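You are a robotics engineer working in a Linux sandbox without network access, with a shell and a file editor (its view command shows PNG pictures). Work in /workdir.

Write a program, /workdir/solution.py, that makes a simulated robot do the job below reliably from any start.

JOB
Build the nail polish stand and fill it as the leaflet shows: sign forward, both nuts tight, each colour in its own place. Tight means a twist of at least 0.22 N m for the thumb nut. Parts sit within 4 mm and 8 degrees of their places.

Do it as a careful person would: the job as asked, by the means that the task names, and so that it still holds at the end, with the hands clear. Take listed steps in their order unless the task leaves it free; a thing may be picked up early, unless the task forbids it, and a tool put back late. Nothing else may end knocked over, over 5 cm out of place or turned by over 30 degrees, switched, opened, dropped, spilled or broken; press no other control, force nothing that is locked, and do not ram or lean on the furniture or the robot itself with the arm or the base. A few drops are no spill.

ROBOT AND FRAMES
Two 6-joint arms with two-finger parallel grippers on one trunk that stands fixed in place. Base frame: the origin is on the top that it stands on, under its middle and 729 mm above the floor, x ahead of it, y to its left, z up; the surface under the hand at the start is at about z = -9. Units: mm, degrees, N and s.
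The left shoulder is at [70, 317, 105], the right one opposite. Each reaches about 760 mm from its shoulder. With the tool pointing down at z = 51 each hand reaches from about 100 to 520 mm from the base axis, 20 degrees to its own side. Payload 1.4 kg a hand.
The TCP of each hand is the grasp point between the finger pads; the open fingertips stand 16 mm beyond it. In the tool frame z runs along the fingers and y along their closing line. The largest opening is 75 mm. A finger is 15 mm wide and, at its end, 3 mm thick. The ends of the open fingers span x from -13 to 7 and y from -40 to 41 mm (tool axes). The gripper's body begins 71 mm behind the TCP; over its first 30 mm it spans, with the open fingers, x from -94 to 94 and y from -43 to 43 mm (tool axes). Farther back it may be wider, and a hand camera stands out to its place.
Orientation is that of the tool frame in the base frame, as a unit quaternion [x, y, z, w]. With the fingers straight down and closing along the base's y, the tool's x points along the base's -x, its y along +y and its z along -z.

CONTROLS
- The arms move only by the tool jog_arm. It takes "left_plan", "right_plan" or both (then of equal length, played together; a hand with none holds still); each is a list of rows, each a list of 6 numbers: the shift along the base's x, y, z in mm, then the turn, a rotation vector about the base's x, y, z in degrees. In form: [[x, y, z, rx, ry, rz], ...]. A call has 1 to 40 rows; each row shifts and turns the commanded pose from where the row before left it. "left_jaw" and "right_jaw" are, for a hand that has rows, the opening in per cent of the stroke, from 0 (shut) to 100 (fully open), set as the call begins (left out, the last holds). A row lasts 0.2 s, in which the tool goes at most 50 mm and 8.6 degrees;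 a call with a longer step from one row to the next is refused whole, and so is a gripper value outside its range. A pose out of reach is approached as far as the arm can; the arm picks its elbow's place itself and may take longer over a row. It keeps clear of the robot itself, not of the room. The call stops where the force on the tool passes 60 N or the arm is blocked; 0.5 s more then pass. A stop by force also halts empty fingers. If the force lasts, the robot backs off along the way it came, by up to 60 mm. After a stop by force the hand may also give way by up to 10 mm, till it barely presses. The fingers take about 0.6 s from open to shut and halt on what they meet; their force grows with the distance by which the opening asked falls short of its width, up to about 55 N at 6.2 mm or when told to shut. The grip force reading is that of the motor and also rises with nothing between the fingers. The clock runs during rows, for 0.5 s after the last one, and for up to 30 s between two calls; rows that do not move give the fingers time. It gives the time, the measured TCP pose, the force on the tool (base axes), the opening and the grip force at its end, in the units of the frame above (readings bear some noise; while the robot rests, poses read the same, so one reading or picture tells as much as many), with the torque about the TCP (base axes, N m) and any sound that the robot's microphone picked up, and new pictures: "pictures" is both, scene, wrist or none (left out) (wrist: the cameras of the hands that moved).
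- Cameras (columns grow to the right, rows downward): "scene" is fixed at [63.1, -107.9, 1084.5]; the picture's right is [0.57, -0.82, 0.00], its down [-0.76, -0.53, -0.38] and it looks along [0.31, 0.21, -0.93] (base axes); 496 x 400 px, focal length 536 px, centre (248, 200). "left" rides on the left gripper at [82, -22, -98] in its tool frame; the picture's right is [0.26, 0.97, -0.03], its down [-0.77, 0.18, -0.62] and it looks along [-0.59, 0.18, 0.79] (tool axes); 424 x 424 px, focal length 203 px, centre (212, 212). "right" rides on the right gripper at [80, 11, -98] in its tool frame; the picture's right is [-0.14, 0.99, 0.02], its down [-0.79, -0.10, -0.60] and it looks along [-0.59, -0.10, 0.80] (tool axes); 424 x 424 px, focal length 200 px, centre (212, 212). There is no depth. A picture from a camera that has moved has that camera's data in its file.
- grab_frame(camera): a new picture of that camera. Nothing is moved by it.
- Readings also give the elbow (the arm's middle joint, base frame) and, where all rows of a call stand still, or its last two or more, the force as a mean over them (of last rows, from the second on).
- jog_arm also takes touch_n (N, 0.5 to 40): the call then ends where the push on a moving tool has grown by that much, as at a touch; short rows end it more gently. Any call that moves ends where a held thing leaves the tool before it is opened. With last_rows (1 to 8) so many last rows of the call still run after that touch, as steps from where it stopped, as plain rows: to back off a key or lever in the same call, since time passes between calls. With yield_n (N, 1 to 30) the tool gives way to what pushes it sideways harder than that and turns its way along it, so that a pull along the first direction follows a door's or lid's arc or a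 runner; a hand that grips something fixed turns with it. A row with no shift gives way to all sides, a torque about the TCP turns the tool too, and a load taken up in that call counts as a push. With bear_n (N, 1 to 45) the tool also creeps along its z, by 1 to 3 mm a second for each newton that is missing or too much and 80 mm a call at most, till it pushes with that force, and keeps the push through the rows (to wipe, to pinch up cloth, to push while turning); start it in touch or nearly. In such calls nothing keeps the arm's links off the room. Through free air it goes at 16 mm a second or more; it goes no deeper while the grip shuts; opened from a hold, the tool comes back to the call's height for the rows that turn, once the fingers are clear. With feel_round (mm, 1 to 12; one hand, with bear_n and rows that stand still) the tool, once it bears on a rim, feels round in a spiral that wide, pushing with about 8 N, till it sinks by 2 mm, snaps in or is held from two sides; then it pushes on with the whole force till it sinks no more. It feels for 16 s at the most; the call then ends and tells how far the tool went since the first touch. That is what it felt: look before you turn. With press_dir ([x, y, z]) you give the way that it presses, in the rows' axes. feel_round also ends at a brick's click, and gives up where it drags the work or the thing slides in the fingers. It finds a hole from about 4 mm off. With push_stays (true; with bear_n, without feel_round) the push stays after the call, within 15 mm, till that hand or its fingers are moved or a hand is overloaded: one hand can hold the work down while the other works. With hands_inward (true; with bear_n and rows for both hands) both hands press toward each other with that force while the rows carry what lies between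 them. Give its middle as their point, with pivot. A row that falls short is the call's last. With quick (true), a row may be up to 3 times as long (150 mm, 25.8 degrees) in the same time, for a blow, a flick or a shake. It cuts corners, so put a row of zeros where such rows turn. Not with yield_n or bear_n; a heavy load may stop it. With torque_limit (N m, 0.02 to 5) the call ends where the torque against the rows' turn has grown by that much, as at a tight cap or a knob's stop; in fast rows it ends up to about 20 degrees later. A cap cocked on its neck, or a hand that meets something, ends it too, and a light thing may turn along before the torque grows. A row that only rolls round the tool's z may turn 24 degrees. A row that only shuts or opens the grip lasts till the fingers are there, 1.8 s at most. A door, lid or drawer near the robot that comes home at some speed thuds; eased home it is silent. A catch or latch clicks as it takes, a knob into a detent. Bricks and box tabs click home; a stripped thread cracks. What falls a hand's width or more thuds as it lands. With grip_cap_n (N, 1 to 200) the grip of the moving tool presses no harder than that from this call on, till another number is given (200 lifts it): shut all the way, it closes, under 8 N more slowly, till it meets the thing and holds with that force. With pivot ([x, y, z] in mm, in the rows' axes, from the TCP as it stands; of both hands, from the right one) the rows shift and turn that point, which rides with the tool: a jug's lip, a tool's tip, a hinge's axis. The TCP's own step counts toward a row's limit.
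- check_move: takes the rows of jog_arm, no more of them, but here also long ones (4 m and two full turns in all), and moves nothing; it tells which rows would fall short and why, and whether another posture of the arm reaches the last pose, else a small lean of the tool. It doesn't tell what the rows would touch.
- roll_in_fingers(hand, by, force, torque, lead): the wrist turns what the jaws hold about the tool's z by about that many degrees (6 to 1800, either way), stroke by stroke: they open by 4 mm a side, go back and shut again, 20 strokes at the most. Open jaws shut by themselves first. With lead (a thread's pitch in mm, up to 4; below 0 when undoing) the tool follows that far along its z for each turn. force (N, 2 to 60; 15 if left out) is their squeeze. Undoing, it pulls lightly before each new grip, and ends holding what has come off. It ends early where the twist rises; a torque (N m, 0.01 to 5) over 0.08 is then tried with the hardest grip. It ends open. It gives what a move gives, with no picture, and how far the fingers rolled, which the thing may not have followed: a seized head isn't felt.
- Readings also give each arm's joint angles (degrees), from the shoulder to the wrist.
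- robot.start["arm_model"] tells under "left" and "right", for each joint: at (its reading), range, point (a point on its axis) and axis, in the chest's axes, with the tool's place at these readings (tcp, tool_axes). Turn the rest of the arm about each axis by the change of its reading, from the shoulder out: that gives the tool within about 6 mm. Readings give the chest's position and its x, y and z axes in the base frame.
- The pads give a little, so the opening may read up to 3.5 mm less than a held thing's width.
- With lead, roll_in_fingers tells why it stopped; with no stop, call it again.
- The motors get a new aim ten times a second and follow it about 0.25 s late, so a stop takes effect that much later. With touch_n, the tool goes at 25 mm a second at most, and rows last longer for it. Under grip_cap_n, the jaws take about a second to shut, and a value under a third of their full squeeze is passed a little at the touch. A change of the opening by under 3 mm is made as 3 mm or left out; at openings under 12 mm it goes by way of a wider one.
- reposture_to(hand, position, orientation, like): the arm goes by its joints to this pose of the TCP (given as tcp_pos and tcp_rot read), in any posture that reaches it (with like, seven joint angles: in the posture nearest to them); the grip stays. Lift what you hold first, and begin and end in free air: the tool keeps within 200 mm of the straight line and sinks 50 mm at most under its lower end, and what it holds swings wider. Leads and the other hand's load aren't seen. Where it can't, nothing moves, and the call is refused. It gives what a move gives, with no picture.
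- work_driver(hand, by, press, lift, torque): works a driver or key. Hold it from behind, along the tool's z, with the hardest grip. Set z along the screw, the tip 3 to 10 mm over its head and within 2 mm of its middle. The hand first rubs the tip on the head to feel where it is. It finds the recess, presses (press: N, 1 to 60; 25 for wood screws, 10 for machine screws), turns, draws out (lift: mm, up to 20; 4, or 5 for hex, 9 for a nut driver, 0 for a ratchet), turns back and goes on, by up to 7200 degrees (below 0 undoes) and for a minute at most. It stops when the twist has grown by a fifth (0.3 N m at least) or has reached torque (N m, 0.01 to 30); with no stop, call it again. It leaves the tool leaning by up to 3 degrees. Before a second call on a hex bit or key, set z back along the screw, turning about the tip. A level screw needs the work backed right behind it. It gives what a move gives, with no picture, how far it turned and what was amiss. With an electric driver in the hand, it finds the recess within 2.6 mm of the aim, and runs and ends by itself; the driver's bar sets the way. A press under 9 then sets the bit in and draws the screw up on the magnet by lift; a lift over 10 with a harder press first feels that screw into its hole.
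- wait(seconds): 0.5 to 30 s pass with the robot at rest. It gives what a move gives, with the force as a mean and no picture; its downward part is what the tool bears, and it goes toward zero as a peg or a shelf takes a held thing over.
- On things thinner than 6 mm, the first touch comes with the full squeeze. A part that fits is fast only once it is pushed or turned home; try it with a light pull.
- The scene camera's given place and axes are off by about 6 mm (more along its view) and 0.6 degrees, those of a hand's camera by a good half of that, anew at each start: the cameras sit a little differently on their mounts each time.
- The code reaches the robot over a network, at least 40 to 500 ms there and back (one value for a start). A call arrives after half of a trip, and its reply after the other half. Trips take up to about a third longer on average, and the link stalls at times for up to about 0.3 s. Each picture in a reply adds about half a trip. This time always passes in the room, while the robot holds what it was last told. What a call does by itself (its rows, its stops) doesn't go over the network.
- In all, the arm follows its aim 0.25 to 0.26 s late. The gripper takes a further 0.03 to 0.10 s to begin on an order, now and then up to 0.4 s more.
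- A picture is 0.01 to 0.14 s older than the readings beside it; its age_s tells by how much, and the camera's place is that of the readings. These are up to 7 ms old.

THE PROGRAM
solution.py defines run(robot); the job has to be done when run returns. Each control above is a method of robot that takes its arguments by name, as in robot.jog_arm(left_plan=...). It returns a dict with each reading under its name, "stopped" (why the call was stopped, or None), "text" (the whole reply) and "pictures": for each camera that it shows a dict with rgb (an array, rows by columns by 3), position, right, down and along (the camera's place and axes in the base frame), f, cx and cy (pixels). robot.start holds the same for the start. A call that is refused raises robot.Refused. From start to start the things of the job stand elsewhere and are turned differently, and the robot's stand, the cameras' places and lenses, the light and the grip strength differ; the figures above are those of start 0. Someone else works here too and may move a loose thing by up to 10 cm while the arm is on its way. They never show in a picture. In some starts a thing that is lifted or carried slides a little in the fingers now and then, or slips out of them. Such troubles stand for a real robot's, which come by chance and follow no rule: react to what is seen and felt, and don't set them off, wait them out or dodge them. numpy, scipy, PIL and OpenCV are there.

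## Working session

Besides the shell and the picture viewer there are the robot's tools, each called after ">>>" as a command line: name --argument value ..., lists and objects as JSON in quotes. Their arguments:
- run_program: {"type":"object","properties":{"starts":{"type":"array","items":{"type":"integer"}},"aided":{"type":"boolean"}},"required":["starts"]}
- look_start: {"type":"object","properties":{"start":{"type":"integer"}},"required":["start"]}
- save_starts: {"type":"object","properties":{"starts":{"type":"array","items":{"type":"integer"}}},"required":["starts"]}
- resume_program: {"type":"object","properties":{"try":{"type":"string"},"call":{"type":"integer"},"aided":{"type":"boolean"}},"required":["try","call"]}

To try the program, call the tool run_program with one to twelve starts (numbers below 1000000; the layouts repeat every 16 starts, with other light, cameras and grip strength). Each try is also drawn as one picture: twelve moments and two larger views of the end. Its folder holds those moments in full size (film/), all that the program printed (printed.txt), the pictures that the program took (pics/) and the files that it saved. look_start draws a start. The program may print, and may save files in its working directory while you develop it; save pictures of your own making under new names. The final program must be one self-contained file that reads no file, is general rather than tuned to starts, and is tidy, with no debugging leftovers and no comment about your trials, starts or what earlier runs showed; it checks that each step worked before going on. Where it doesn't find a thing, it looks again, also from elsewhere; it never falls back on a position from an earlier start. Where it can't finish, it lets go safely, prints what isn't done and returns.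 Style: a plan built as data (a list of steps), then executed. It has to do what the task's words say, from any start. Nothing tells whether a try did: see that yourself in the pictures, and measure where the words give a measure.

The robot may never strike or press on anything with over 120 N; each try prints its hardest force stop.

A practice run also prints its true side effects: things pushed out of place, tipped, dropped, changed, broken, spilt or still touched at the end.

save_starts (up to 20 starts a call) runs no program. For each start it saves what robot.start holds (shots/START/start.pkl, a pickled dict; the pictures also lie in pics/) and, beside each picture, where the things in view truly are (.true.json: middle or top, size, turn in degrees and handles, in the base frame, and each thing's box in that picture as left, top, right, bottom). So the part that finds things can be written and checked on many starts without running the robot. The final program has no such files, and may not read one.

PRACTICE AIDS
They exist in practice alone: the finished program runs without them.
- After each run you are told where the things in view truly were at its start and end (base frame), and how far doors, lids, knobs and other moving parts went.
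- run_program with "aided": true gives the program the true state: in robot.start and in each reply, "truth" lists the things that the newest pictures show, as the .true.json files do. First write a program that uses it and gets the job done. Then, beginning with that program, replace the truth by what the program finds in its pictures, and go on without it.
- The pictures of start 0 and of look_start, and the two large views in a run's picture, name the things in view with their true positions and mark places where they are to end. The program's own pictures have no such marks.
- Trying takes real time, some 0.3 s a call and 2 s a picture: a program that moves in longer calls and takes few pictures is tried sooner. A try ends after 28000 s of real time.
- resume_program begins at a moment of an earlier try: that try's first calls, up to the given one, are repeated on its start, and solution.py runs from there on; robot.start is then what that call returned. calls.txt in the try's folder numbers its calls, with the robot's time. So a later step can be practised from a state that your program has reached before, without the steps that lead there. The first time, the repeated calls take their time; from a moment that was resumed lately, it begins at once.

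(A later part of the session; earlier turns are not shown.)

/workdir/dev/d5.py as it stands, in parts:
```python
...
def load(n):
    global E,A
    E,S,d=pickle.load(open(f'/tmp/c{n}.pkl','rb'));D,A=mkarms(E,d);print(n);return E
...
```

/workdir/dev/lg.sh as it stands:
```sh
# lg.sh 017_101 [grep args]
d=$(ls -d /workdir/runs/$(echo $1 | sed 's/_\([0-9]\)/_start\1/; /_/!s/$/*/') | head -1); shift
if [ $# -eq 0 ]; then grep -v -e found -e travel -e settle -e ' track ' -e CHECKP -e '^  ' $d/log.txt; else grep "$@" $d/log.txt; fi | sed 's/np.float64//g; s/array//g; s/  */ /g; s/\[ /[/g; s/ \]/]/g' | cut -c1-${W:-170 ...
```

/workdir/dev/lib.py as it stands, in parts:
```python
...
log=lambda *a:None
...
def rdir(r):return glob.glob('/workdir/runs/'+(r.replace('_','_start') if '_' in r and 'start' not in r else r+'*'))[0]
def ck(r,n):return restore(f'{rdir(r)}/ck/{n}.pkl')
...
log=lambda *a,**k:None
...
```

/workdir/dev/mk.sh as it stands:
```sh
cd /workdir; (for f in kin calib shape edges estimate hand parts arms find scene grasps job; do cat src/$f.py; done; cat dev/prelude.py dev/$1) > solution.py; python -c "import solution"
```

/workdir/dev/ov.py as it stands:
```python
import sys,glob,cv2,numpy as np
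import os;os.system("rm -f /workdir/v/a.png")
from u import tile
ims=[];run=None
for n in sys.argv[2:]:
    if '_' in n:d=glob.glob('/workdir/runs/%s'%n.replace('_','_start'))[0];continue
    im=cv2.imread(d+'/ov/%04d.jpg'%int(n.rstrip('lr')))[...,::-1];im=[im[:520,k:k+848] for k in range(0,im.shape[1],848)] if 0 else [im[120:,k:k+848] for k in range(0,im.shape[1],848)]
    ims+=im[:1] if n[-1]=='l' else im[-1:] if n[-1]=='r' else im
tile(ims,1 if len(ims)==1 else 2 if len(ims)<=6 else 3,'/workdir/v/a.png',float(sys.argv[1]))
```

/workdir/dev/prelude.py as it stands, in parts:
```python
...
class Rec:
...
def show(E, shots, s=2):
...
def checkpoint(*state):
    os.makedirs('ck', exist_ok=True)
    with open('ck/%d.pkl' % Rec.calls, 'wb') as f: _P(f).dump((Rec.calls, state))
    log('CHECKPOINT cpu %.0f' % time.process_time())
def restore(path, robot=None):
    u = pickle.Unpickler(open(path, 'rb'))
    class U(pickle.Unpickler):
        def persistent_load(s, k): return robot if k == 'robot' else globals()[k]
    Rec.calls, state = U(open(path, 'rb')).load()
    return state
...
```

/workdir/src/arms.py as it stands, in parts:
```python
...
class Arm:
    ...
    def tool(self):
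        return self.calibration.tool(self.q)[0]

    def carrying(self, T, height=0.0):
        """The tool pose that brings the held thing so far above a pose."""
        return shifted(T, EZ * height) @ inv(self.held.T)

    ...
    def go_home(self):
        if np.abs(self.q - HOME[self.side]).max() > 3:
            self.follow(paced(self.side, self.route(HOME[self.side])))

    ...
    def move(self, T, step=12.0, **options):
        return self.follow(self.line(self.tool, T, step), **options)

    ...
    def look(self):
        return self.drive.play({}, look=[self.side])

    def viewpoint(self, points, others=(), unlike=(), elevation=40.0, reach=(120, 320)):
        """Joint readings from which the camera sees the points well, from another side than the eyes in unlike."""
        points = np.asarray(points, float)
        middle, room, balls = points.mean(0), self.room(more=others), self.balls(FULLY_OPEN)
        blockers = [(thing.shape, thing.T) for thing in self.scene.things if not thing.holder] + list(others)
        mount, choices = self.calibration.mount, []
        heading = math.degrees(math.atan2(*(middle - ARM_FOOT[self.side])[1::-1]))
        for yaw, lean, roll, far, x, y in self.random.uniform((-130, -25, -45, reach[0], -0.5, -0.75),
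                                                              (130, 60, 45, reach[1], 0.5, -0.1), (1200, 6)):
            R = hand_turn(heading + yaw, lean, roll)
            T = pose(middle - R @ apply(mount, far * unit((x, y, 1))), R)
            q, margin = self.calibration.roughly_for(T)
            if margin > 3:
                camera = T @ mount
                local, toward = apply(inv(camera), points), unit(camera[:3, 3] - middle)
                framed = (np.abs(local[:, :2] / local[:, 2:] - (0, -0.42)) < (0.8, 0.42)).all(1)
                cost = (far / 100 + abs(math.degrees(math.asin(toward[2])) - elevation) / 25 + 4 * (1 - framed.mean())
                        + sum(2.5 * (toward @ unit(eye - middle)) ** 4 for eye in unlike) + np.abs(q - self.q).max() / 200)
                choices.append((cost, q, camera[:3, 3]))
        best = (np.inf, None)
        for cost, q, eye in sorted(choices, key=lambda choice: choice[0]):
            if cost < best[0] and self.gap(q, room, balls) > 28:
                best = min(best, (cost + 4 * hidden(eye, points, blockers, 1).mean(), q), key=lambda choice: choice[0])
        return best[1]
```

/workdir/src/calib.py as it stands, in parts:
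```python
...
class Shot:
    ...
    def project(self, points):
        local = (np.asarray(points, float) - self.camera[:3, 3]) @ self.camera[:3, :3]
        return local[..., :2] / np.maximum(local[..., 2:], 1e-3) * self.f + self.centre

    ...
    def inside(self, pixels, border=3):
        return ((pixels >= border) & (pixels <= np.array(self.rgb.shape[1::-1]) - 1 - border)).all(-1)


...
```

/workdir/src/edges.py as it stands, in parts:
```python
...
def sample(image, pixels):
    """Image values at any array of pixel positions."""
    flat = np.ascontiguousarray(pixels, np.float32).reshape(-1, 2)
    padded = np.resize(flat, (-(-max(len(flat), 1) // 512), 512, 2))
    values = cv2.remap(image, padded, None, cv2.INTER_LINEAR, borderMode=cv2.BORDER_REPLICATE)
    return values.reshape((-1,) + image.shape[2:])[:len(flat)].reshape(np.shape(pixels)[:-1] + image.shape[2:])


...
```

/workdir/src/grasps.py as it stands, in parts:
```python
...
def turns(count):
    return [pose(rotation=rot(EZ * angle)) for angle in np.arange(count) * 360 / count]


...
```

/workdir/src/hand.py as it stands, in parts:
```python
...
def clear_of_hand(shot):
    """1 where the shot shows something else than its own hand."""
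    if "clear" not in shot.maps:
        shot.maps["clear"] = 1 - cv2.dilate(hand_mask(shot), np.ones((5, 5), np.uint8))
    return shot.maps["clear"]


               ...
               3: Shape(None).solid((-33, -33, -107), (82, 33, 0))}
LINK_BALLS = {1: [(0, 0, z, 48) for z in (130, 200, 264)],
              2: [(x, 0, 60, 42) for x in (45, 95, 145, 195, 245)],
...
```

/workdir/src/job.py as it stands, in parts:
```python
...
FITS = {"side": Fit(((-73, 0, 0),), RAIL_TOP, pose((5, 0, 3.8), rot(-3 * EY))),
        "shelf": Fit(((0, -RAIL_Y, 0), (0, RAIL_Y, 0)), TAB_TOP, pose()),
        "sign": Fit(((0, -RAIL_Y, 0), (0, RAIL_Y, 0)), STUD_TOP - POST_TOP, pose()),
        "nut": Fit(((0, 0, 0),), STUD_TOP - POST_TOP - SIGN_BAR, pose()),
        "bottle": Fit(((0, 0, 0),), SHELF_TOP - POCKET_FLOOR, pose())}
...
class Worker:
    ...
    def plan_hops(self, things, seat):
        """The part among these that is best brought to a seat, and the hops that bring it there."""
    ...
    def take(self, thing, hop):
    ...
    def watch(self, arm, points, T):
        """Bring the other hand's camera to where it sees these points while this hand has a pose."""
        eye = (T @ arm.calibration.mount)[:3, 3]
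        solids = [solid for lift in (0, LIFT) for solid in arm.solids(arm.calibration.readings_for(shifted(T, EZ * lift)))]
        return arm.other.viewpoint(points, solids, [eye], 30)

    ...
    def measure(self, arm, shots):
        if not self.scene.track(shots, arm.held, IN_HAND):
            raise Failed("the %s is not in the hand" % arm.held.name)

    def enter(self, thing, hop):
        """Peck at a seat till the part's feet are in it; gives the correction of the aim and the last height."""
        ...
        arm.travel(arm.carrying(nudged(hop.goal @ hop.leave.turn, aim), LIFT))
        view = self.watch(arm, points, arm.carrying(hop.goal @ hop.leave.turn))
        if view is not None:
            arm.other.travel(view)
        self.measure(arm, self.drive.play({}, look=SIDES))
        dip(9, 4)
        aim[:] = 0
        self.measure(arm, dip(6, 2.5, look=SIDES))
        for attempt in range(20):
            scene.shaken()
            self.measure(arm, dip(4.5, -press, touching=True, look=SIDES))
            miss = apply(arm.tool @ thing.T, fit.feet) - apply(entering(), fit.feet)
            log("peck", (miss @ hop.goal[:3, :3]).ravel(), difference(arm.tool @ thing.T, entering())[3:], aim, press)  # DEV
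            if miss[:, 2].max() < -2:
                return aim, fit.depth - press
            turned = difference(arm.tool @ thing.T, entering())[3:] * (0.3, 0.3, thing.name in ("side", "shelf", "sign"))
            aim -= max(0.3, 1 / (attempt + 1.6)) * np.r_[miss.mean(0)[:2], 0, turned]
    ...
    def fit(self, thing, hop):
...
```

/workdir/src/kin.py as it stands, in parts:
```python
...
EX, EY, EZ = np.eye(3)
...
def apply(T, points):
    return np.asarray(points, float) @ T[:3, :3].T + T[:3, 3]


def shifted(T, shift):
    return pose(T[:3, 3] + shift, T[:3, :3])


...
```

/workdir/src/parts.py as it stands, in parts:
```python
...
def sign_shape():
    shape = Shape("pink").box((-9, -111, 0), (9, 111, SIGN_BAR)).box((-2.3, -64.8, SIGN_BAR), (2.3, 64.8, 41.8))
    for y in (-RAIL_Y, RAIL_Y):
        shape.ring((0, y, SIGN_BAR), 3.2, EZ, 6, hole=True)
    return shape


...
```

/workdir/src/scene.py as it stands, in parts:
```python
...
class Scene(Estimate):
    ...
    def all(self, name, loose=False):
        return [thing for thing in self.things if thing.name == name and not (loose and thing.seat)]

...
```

View /workdir/v/b.png

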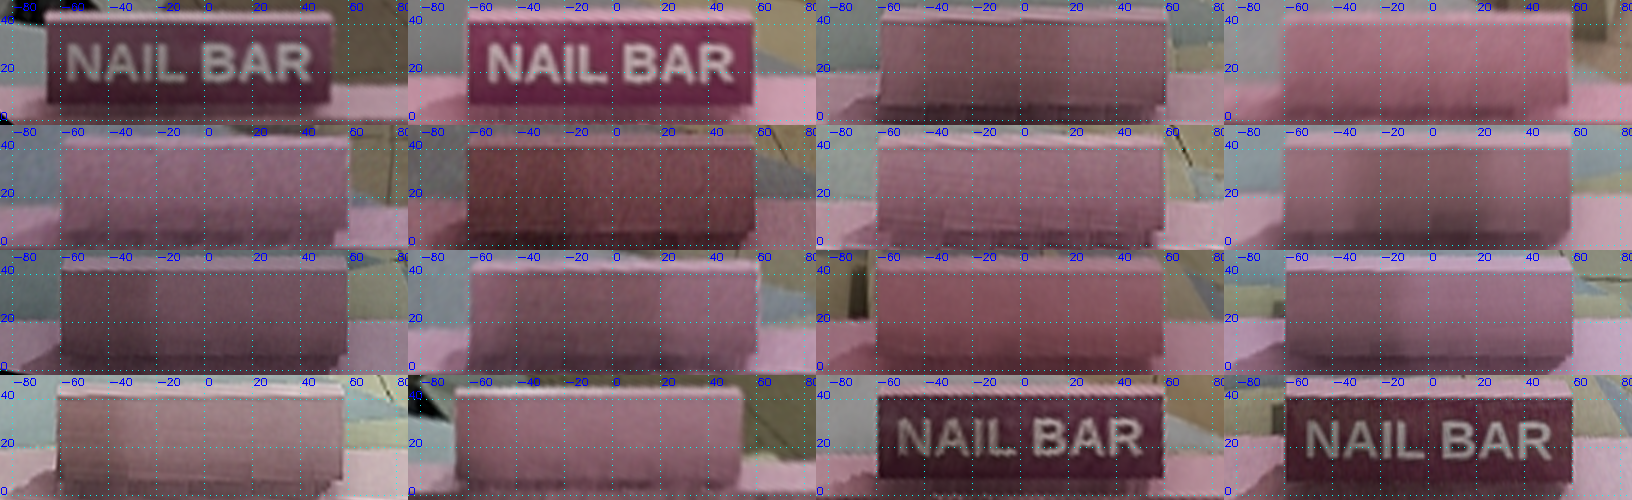

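View /workdir/v/a.png

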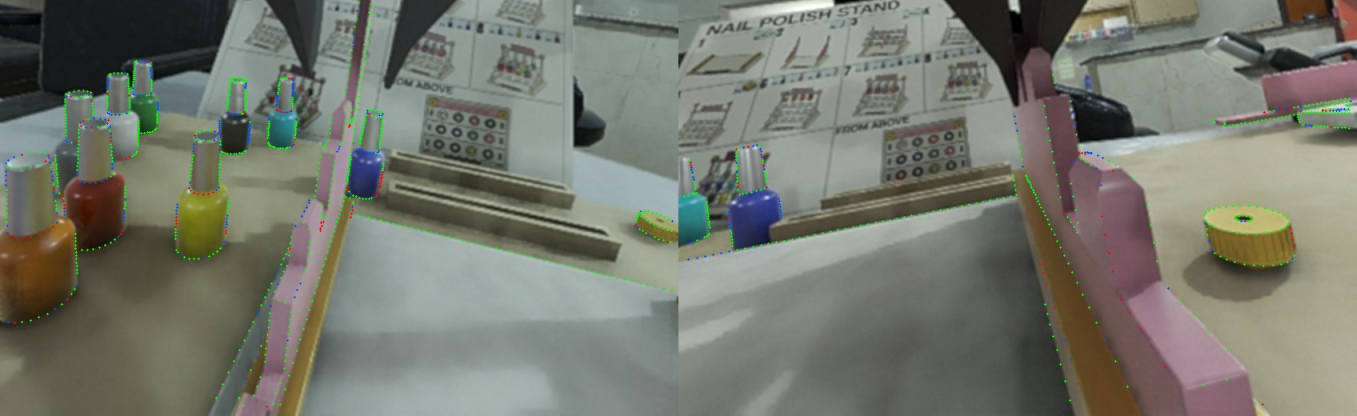

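```bash
cd /workdir && sed -i 's/(-2.3, -64.8, SIGN_BAR), (2.3, 64.8, 41.8)/(-2.5, -59.8, SIGN_BAR), (2.5, 59.8, 41.8)/' src/parts.py && cat >> src/find.py <<'E'


def lettering(shots, T):
    """How much lighter the middle of the sign's front face is than its margins, or None if no shot shows that face."""
    ratios = []
    spots = apply(T, [[(-2.5, y, z) for y in range(-48, 49, 2)] for z in (11, 13, 35, 37, 20, 23, 26, 28)])
    for shot in shots:
        toward, pixels = shot.camera[:3, 3] - T[:3, 3], shot.project(spots)
        scale = -toward @ T[:3, 0] / (toward @ toward) * shot.f
        if scale > 0.25 and shot.inside(pixels).all() and sample(clear_of_hand(shot), pixels).all():
            green = np.log(sample(shot.rgb, pixels)[..., 1] + 5.0).mean(1)
            ratios.append((scale, green[4:].mean() - max(green[:2].mean(), green[2:4].mean())))
    return np.median([ratio for _, ratio in sorted(ratios)[-3:]]) if ratios else None
E
cd dev; cat > q8.py <<'E'
from lib import *
for n in range(96,112):
    E,S,_=pickle.load(open(f'/tmp/c{n}.pkl','rb'));t=E.all('sign')[0];T=t.T
    if T[0,0]<0:T=T@turns(2)[1]
    print(n,[None if (x:=lettering(S,T@u)) is None else round(x,2) for u in turns(2)],end='; ')
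print(sorted(int(f.split('/')[-1][:-4]) for f in glob.glob(rdir('019_103')+'/ck/*')))
E
python q8.py | sed 's/np.float64//g'; sh lg.sh 019_103 -e travel | tail -4
```

```text
96 [(0.4), None]; 97 [(0.51), None]; 98 [(-0.08), None]; 99 [(-0.08), None]; 100 [(-0.09), None]; 101 [(-0.1), None]; 102 [(-0.09), None]; 103 [(-0.08), None]; 104 [(-0.08), None]; 105 [(-0.07), None]; 106 [(-0.1), None]; 107 [(-0.09), None]; 108 [(-0.1), None]; 109 [(-0.08), None]; 110 [(0.26), None]; 111 [(0.22), None]; [13, 20, 37, 47, 56]
37 119 travel left [-11. -33.11 48.51 -59.18 5.17 5.19] 3
38 122 travel right [55.74 16.78 -1.38 -45.98 41.95 94.02] 2
47 145 travel right [41.45 49.94 -41.59 -56.18 33.46 25.67] 3
56 163 travel right [69.79 22.49 -3. -39.53 -50.87 -66.81] 3
```

```bash
cd /workdir && sed -i 's/for z in (130, 200, 264)\]/for z in (170, 220, 264)]/' src/hand.py && cd dev && cat > q8.py <<'E'
from lib import *
w,thing,hop=ck('019_103',56);arm=hop.arm;fit=FITS['side']
points = [apply(hop.goal, foot) + (x, y, fit.depth + 2) for foot in fit.feet for x in (-8, 8) for y in (-8, 8)]
o=arm.other;G=[];g0=o.gap
def gap(*a):G.append(g0(*a));return G[-1]
o.gap=gap
t0=time.time();print(w.watch(arm,points,arm.carrying(hop.goal)),len(G),np.sort(G)[-10:],time.time()-t0)
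E
python q8.py
```

```text
[-141.37  -38.48   35.75  -11.97   43.29   21.08] 549 [16.88 17.27 17.55 20.78 20.94 22.61 23.24 26.93 27.15 28.96] 0.4946167469024658
```

```bash
cd /workdir
sed -i 's/elevation=40.0, reach=(120, 320))/elevation=40.0, reach=(120, 420))/; s/self.gap(q, room, balls) > 28/self.gap(q, room, balls) > 24/; s/0.5, -0.1), (1200, 6))/0.5, -0.1), (2000, 6))/' src/arms.py && cat > dev/e2.py <<'E'
def run(robot):
  try:
    w,=restore('/workdir/runs/019_start99/ck/126.pkl',Rec(robot));D=w.drive;E=w.scene
    for a in w.arms:a.go_home()
    thing,hops=w.plan_hops(E.all('nut',True),(67,-100,152));hop=hops[0];a=hop.arm
    w.take(thing,hop);checkpoint(w,thing,hop)
    aim,h=w.enter(thing,hop);checkpoint(w,thing,hop)
  except Exception: log(traceback.format_exc());checkpoint(w,thing,hop)
E
sed -i 's/for attempt in range(20):/for attempt in range(10):/' src/job.py; sh dev/mk.sh e2.py
```

```text
(no output)
```

>>> resume_program --try "019_start99" --call 126 --aided true

```text
start 99: the program ran to its end; ended at 397 s after 9 calls; force stops 0; side effects: none; picture: runs/020_start99/film.png
truly, at the start (base frame, mm): stepped side middle [397.0, 107.0, 84.0], turned 2.0 degrees; stepped side middle [456.0, 115.0, 84.0], turned 4.0 degrees; polish shelf middle [285.0, -308.0, 18.0], turned 88.0 degrees; polish shelf middle [354.0, -331.0, 18.0], turned -97.0 degrees; polish shelf middle [433.0, -319.0, 18.0], turned 92.0 degrees; header sign middle [496.0, -296.0, 33.0], turned 100.0 degrees; display polish bottle middle [421.0, 449.0, 37.0], turned 19.0 degrees; display polish bottle middle [387.0, 262.0, 37.0], turned 64.0 degrees; display polish bottle middle [262.0, 391.0, 37.0], turned 27.0 degrees; display polish bottle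 middle [405.0, 353.0, 37.0], turned 90.0 degrees; display polish bottle middle [454.0, 294.0, 37.0], turned 118.0 degrees; display polish bottle middle [180.0, 295.0, 37.0], turned 128.0 degrees; display polish bottle middle [340.0, 421.0, 37.0], turned 58.0 degrees; display polish bottle middle [317.0, 376.0, 37.0], turned 2.0 degrees; display polish bottle middle [266.0, 284.0, 37.0], turned -1.0 degrees; display polish bottle middle [460.0, 380.0, 37.0], turned 24.0 degrees
truly, at the end (base frame, mm): stepped side middle [272.0, 220.0, 100.0], turned -88.0 degrees; stepped side middle [280.0, 20.0, 100.0], turned -88.0 degrees; polish shelf middle [223.0, 118.0, 50.0], turned -88.0 degrees; polish shelf middle [267.0, 120.0, 75.0], turned 92.0 degrees; polish shelf middle [311.0, 122.0, 100.0], turned -88.0 degrees; header sign middle [343.0, 121.0, 185.0], turned 93.0 degrees; display polish bottle middle [421.0, 449.0, 37.0], turned 19.0 degrees; display polish bottle middle [387.0, 262.0, 37.0], turned 64.0 degrees; display polish bottle middle [262.0, 391.0, 37.0], turned 27.0 degrees; display polish bottle middle [405.0, 353.0, 37.0], turned 90.0 degrees; display polish bottle middle [454.0, 294.0, 37.0], turned 118.0 degrees; display polish bottle middle [180.0, 295.0, 37.0], turned 128.0 degrees; display polish bottle middle [340.0, 421.0, 37.0], turned 58.0 degrees; display polish bottle middle [317.0, 376.0, 37.0], turned 2.0 degrees; display polish bottle middle [266.0, 284.0, 37.0], turned -1.0 degrees; display polish bottle middle [460.0, 380.0, 37.0], turned 24.0 degrees
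```

```bash
cd /workdir && sh dev/lg.sh 020 -v -e '^ '
```

```text
128 376 hops [('left', (3.8), ([-4.65, 0. , 19.97]), ([0.42, 0. , -0.91]), ([67., -100., 152.]))]
128 376 travel left [-60.27 34.15 -12.31 -48.91 1.11 3.44] 3
129 385 track nut [-0.43 0.13 0.29 -0.04 0.12 -0.01] 0.87* 107/110 0.10
129 385 settle [3.62 -2.69 13.32 -1.37 -1.03 0.17]
130 387 settle [1.75 -0.58 1.92 -0.24 -0.2 0.14]
131 389 track nut [0.09 0.15 -0.14 0.12 0.16 -0.01] 0.84* 106/110 0.12
131 389 settle [0.33 0.35 2.54 -0.17 -0.26 0.13]
132 390 settle [0.22 -0.1 -0.1 0.2 -0.03 0.12]
133 392 gripped 22.80 55.20 [-0.28 0.33 -2. 0.25 -0.01 0.1]
134 394 track nut [-1.97 0.13 -0.72 -0.06 -0.14 0.03] 0.77* 80/85 0.00
134 394 CHECKPOINT cpu 3
134 394 travel left [-41.24 19.42 -29.14 -12.66 -12.86 -28.21] 3
135 397 >> stopped in row 6 (left hand): the held thing left the tool; the commanded pose is now the measured one
135 397 Traceback (most recent call last):
<run_path>.Failed: stopped in row 6 (left hand): the held thing left the tool; the commanded pose is now the measured one

135 397 CHECKPOINT cpu 3
```

```bash
cd /workdir/dev && python ov.py 0.8 020_99 131 134;  grep -A24 -e '^#13[345] ' ../runs/020_start99/replies.txt | grep -v -e elbow -e torque -e right -e chest -e allow -e _rot| cut -c1-140; ls ../runs/020_start99/film
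```

```text
#133 jog_arm {'left_jaw': 0.0, 'left_plan': 1}
time_s: 392.1
left_tcp_pos: [301.0, -123.7, 25.6]
left_force: [-1.6, -0.2, 1.7]
left_mean force: [-0.03, 0.23, 2.05]
left_width: 22.8
left_finger_force: 55.2
left_joint angles: [60.4, 35.7, 0.0, 81.6, 36.1, 91.1, 3.6]
#134 jog_arm {'left_plan': 8, 'pictures': 'wrist'}
time_s: 394.3
left_tcp_pos: [300.6, -121.8, 42.1]
left_force: [-0.3, -0.4, -1.6]
left_width: 22.8
left_finger_force: 55.1
left_joint angles: [60.3, 35.6, 0.0, 77.6, 41.5, 91.0, 3.5]
#135 jog_arm {'left_plan': 14}
time_s: 396.8
left_tcp_pos: [347.5, -99.0, 145.8]
left_force: [-0.6, -0.3, -0.3]
left_width: 0.0
left_finger_force: 37.8
left_joint angles: [53.3, 27.5, 0.0, 69.4, 48.7, 86.9, -1.9]
stopped in row 6 (left hand): the held thing left the tool; the commanded pose is now the measured one
00_0s.png
01_17s.png
02_39s.png
03_70s.png
04_91s.png
05_115s.png
06_156s.png
07_190s.png
08_239s.png
09_291s.png
10_342s.png
11_397s.png
```

View /workdir/v/a.png

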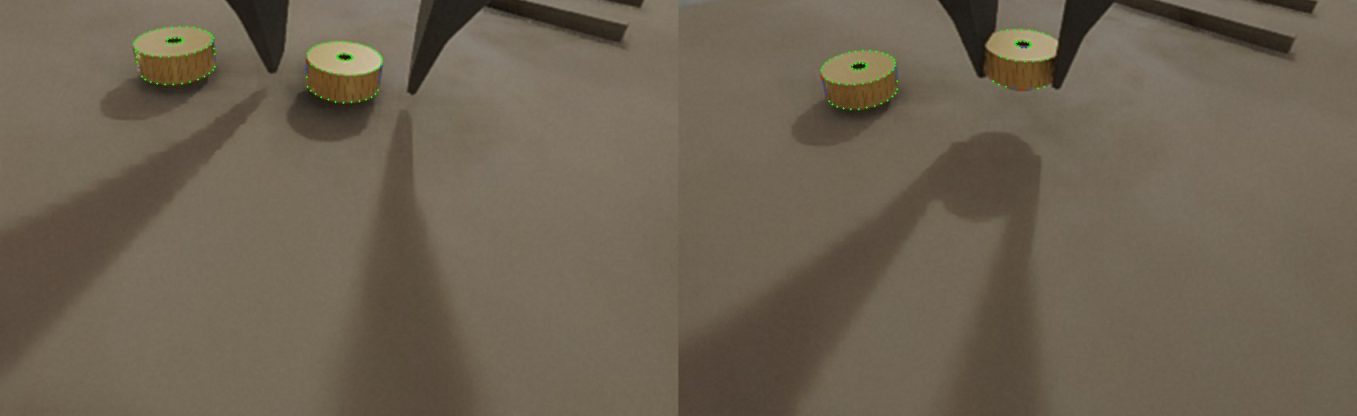

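View /workdir/runs/020_start99/film.png

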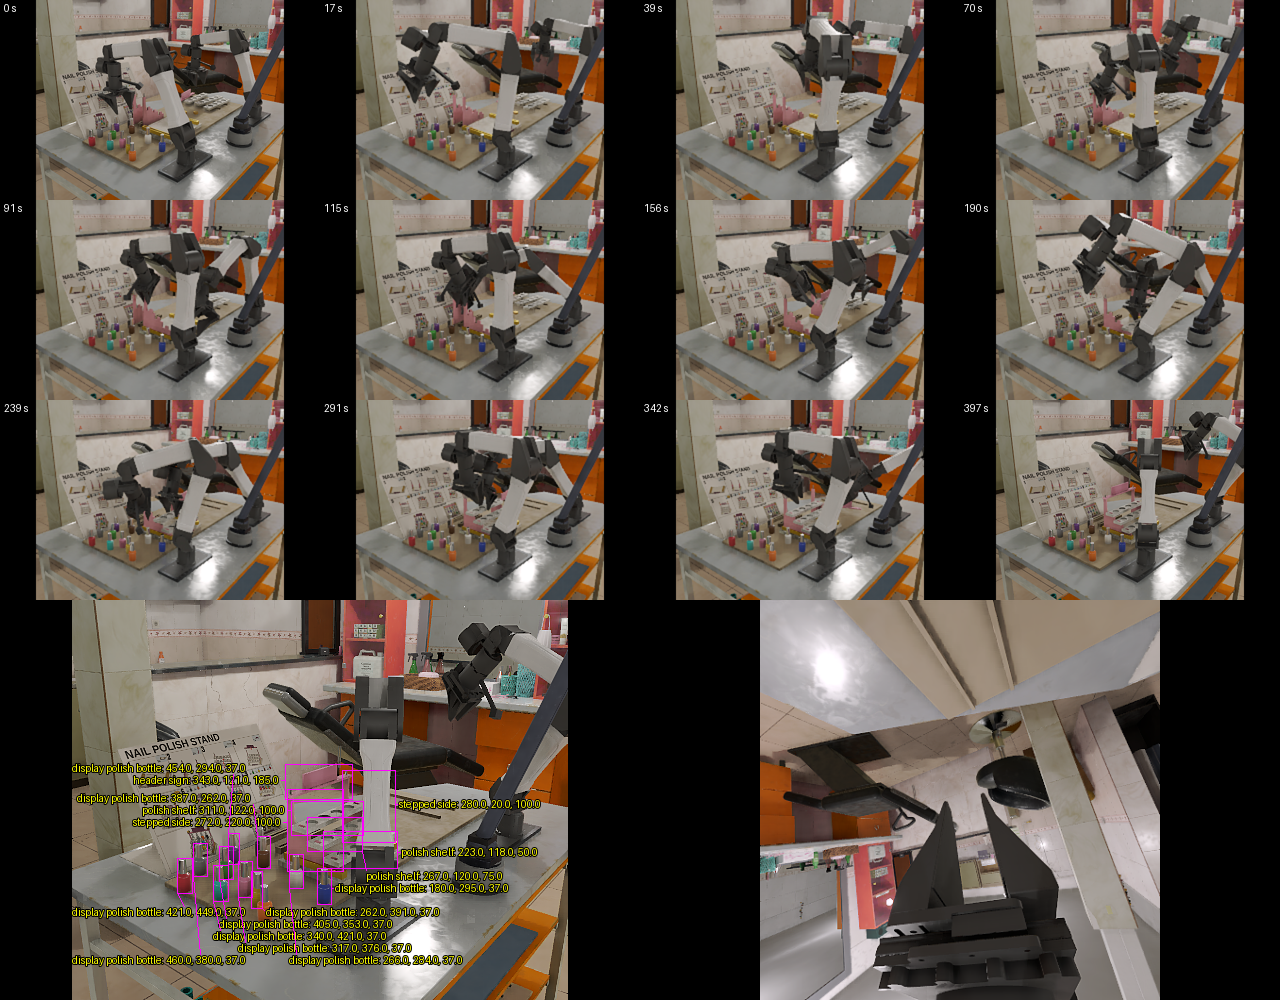

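```bash
cd /workdir && cat > dev/e2.py <<'E'
def run(robot):
  try:
    w,thing,hop=restore('/workdir/runs/020_start99/ck/134.pkl',Rec(robot));D=w.drive;E=w.scene;a=hop.arm
    for k in range(2):w.measure(a,a.look())
    for k in range(6):w.measure(a,a.move(shifted(a.tool,EZ*12),4,look=[a.side]));log(a.width,a.tool[2,3])
    aim,h=w.enter(thing,hop);checkpoint(w,thing,hop)
  except Exception: log(traceback.format_exc());show(E,a.look());checkpoint(w,thing,hop)
E
sh dev/mk.sh e2.py
```

```text
(no output)
```

>>> resume_program --try "020_start99" --call 134 --aided true

```text
start 99: the program ran to its end; ended at 425 s after 15 calls; force stops 0; side effects: ps nut0 is still touched; picture: runs/021_start99/film.png
truly, at the start (base frame, mm): stepped side middle [397.0, 107.0, 84.0], turned 2.0 degrees; stepped side middle [456.0, 115.0, 84.0], turned 4.0 degrees; polish shelf middle [285.0, -308.0, 18.0], turned 88.0 degrees; polish shelf middle [354.0, -331.0, 18.0], turned -97.0 degrees; polish shelf middle [433.0, -319.0, 18.0], turned 92.0 degrees; header sign middle [496.0, -296.0, 33.0], turned 100.0 degrees; display polish bottle middle [421.0, 449.0, 37.0], turned 19.0 degrees; display polish bottle middle [387.0, 262.0, 37.0], turned 64.0 degrees; display polish bottle middle [262.0, 391.0, 37.0], turned 27.0 degrees; display polish bottle middle [405.0, 353.0, 37.0], turned 90.0 degrees; display polish bottle middle [454.0, 294.0, 37.0], turned 118.0 degrees; display polish bottle middle [180.0, 295.0, 37.0], turned 128.0 degrees; display polish bottle middle [340.0, 421.0, 37.0], turned 58.0 degrees; display polish bottle middle [317.0, 376.0, 37.0], turned 2.0 degrees; display polish bottle middle [266.0, 284.0, 37.0], turned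 -1.0 degrees; display polish bottle middle [460.0, 380.0, 37.0], turned 24.0 degrees
truly, at the end (base frame, mm): stepped side middle [272.0, 220.0, 100.0], turned -88.0 degrees; stepped side middle [280.0, 20.0, 100.0], turned -88.0 degrees; polish shelf middle [223.0, 118.0, 50.0], turned -88.0 degrees; polish shelf middle [267.0, 120.0, 75.0], turned 92.0 degrees; polish shelf middle [311.0, 122.0, 100.0], turned -88.0 degrees; header sign middle [343.0, 121.0, 185.0], turned 93.0 degrees; display polish bottle middle [421.0, 449.0, 37.0], turned 19.0 degrees; display polish bottle middle [387.0, 262.0, 37.0], turned 64.0 degrees; display polish bottle middle [262.0, 391.0, 37.0], turned 27.0 degrees; display polish bottle middle [405.0, 353.0, 37.0], turned 90.0 degrees; display polish bottle middle [454.0, 294.0, 37.0], turned 118.0 degrees; display polish bottle middle [180.0, 295.0, 37.0], turned 128.0 degrees; display polish bottle middle [340.0, 421.0, 37.0], turned 58.0 degrees; display polish bottle middle [317.0, 376.0, 37.0], turned 2.0 degrees; display polish bottle middle [266.0, 284.0, 37.0], turned -1.0 degrees; display polish bottle middle [460.0, 380.0, 37.0], turned 24.0 degrees
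```

```bash
cd /workdir; sh dev/lg.sh 021 -v -e '^ '
```

```text
135 395 track nut [-0.22 0.05 0.25 -0.04 -0.07 0.02] 0.77* 79/85 0.01
136 396 track nut [-0.02 0.02 0.03 -0.01 0.02 0.01] 0.77* 79/85 0.01
137 398 track nut [-0.04 0. 0.05 -0.02 0.01 0.01] 0.80* 83/85 0.01
137 398 22.80 39.37
138 400 track nut [0.01 0.01 -0.02 -0.04 -0.01 0.02] 0.80* 81/84 0.01
138 400 22.60 47.70
139 401 track nut [-0.01 -0. 0.02 -0.01 0.01 0.] 0.80* 80/84 -0.02
139 401 22.60 57.31
140 403 track nut [-0.06 -0.01 0.08 0.05 -0. -0.02] 0.80* 80/83 -0.03
140 403 22.60 67.06
141 404 track nut [-0.03 -0.1 -0.09 0.2 -0.36 -0.09] 0.80* 79/82 0.00
141 404 22.60 76.45
142 406 track nut [0.11 0.09 0.01 -0.17 0.4 0.08] 0.80* 79/82 0.03
142 406 22.60 92.64
142 406 travel left [-41.22 19.42 -29.12 -12.56 -12.92 -28.22] 3
143 410 travel right [17.22 10.44 -35.75 -10.64 33.09 55.29] 2
145 415 track nut [-0.22 0.06 0. -0.21 -0.72 0.1] 0.77* 851/947 -0.08
147 419 track nut [0.13 -0.01 -0.14 -0.13 0.08 0.06] 0.75* 869/958 0.24
148 422 track nut [0.03 -0.05 -0.03 0.03 -0.02 -0.01] 0.78* 855/953 0.23
148 422 peck [1.21 1.04 0.2] [-0.52 -0.68 0.04] [0. 0. 0. 0. 0. 0.] 4.00
149 425 track nut [0.35 0.06 -0.37 -0.23 0.28 0.11] 0.82* 861/956 0.12
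149 425 peck [-0.55 -0.37 -3.88] [0.71 0.03 0.11] [-0.73 -0.68 0. 0.1 0.13 0.] 4.00
149 425 CHECKPOINT cpu 4
```

```bash
cd /workdir; ls; ls src dev; wc -l src/*.py
```

```text
dev
pics
runs
shots
solution.py
src
start0
t1.py
v
dev:
cal0.py
d1.py
d2.py
d3.py
d4.py
d5.py
d6.py
e1.py
e2.py
ex1.py
ex2.py
ex3.py
ex4.py
ex5.py
ex6.py
ex_base.py
fitk.py
g1.py
g2.py
g3.py
geo.py
geo2.py
geo3.py
grip.pkl
lg.sh
lib.py
m1.py
m2.py
m3.py
m4.py
m5.py
m6.py
m7.py
m8.py
m9.py
mk.sh
ov.py
prelude.py
pshapes.py
q1.py
q2.py
q3.py
q4.py
q5.py
q6.py
q7.py
q8.py
sfm.py
u.py
views.pkl

src:
arms.py
calib.py
edges.py
estimate.py
find.py
grasps.py
hand.py
job.py
kin.py
parts.py
scene.py
shape.py
  268 src/arms.py
  244 src/calib.py
  105 src/edges.py
  148 src/estimate.py
  121 src/find.py
  137 src/grasps.py
  141 src/hand.py
  181 src/job.py
  103 src/kin.py
   89 src/parts.py
  167 src/scene.py
  123 src/shape.py
 1827 total
```

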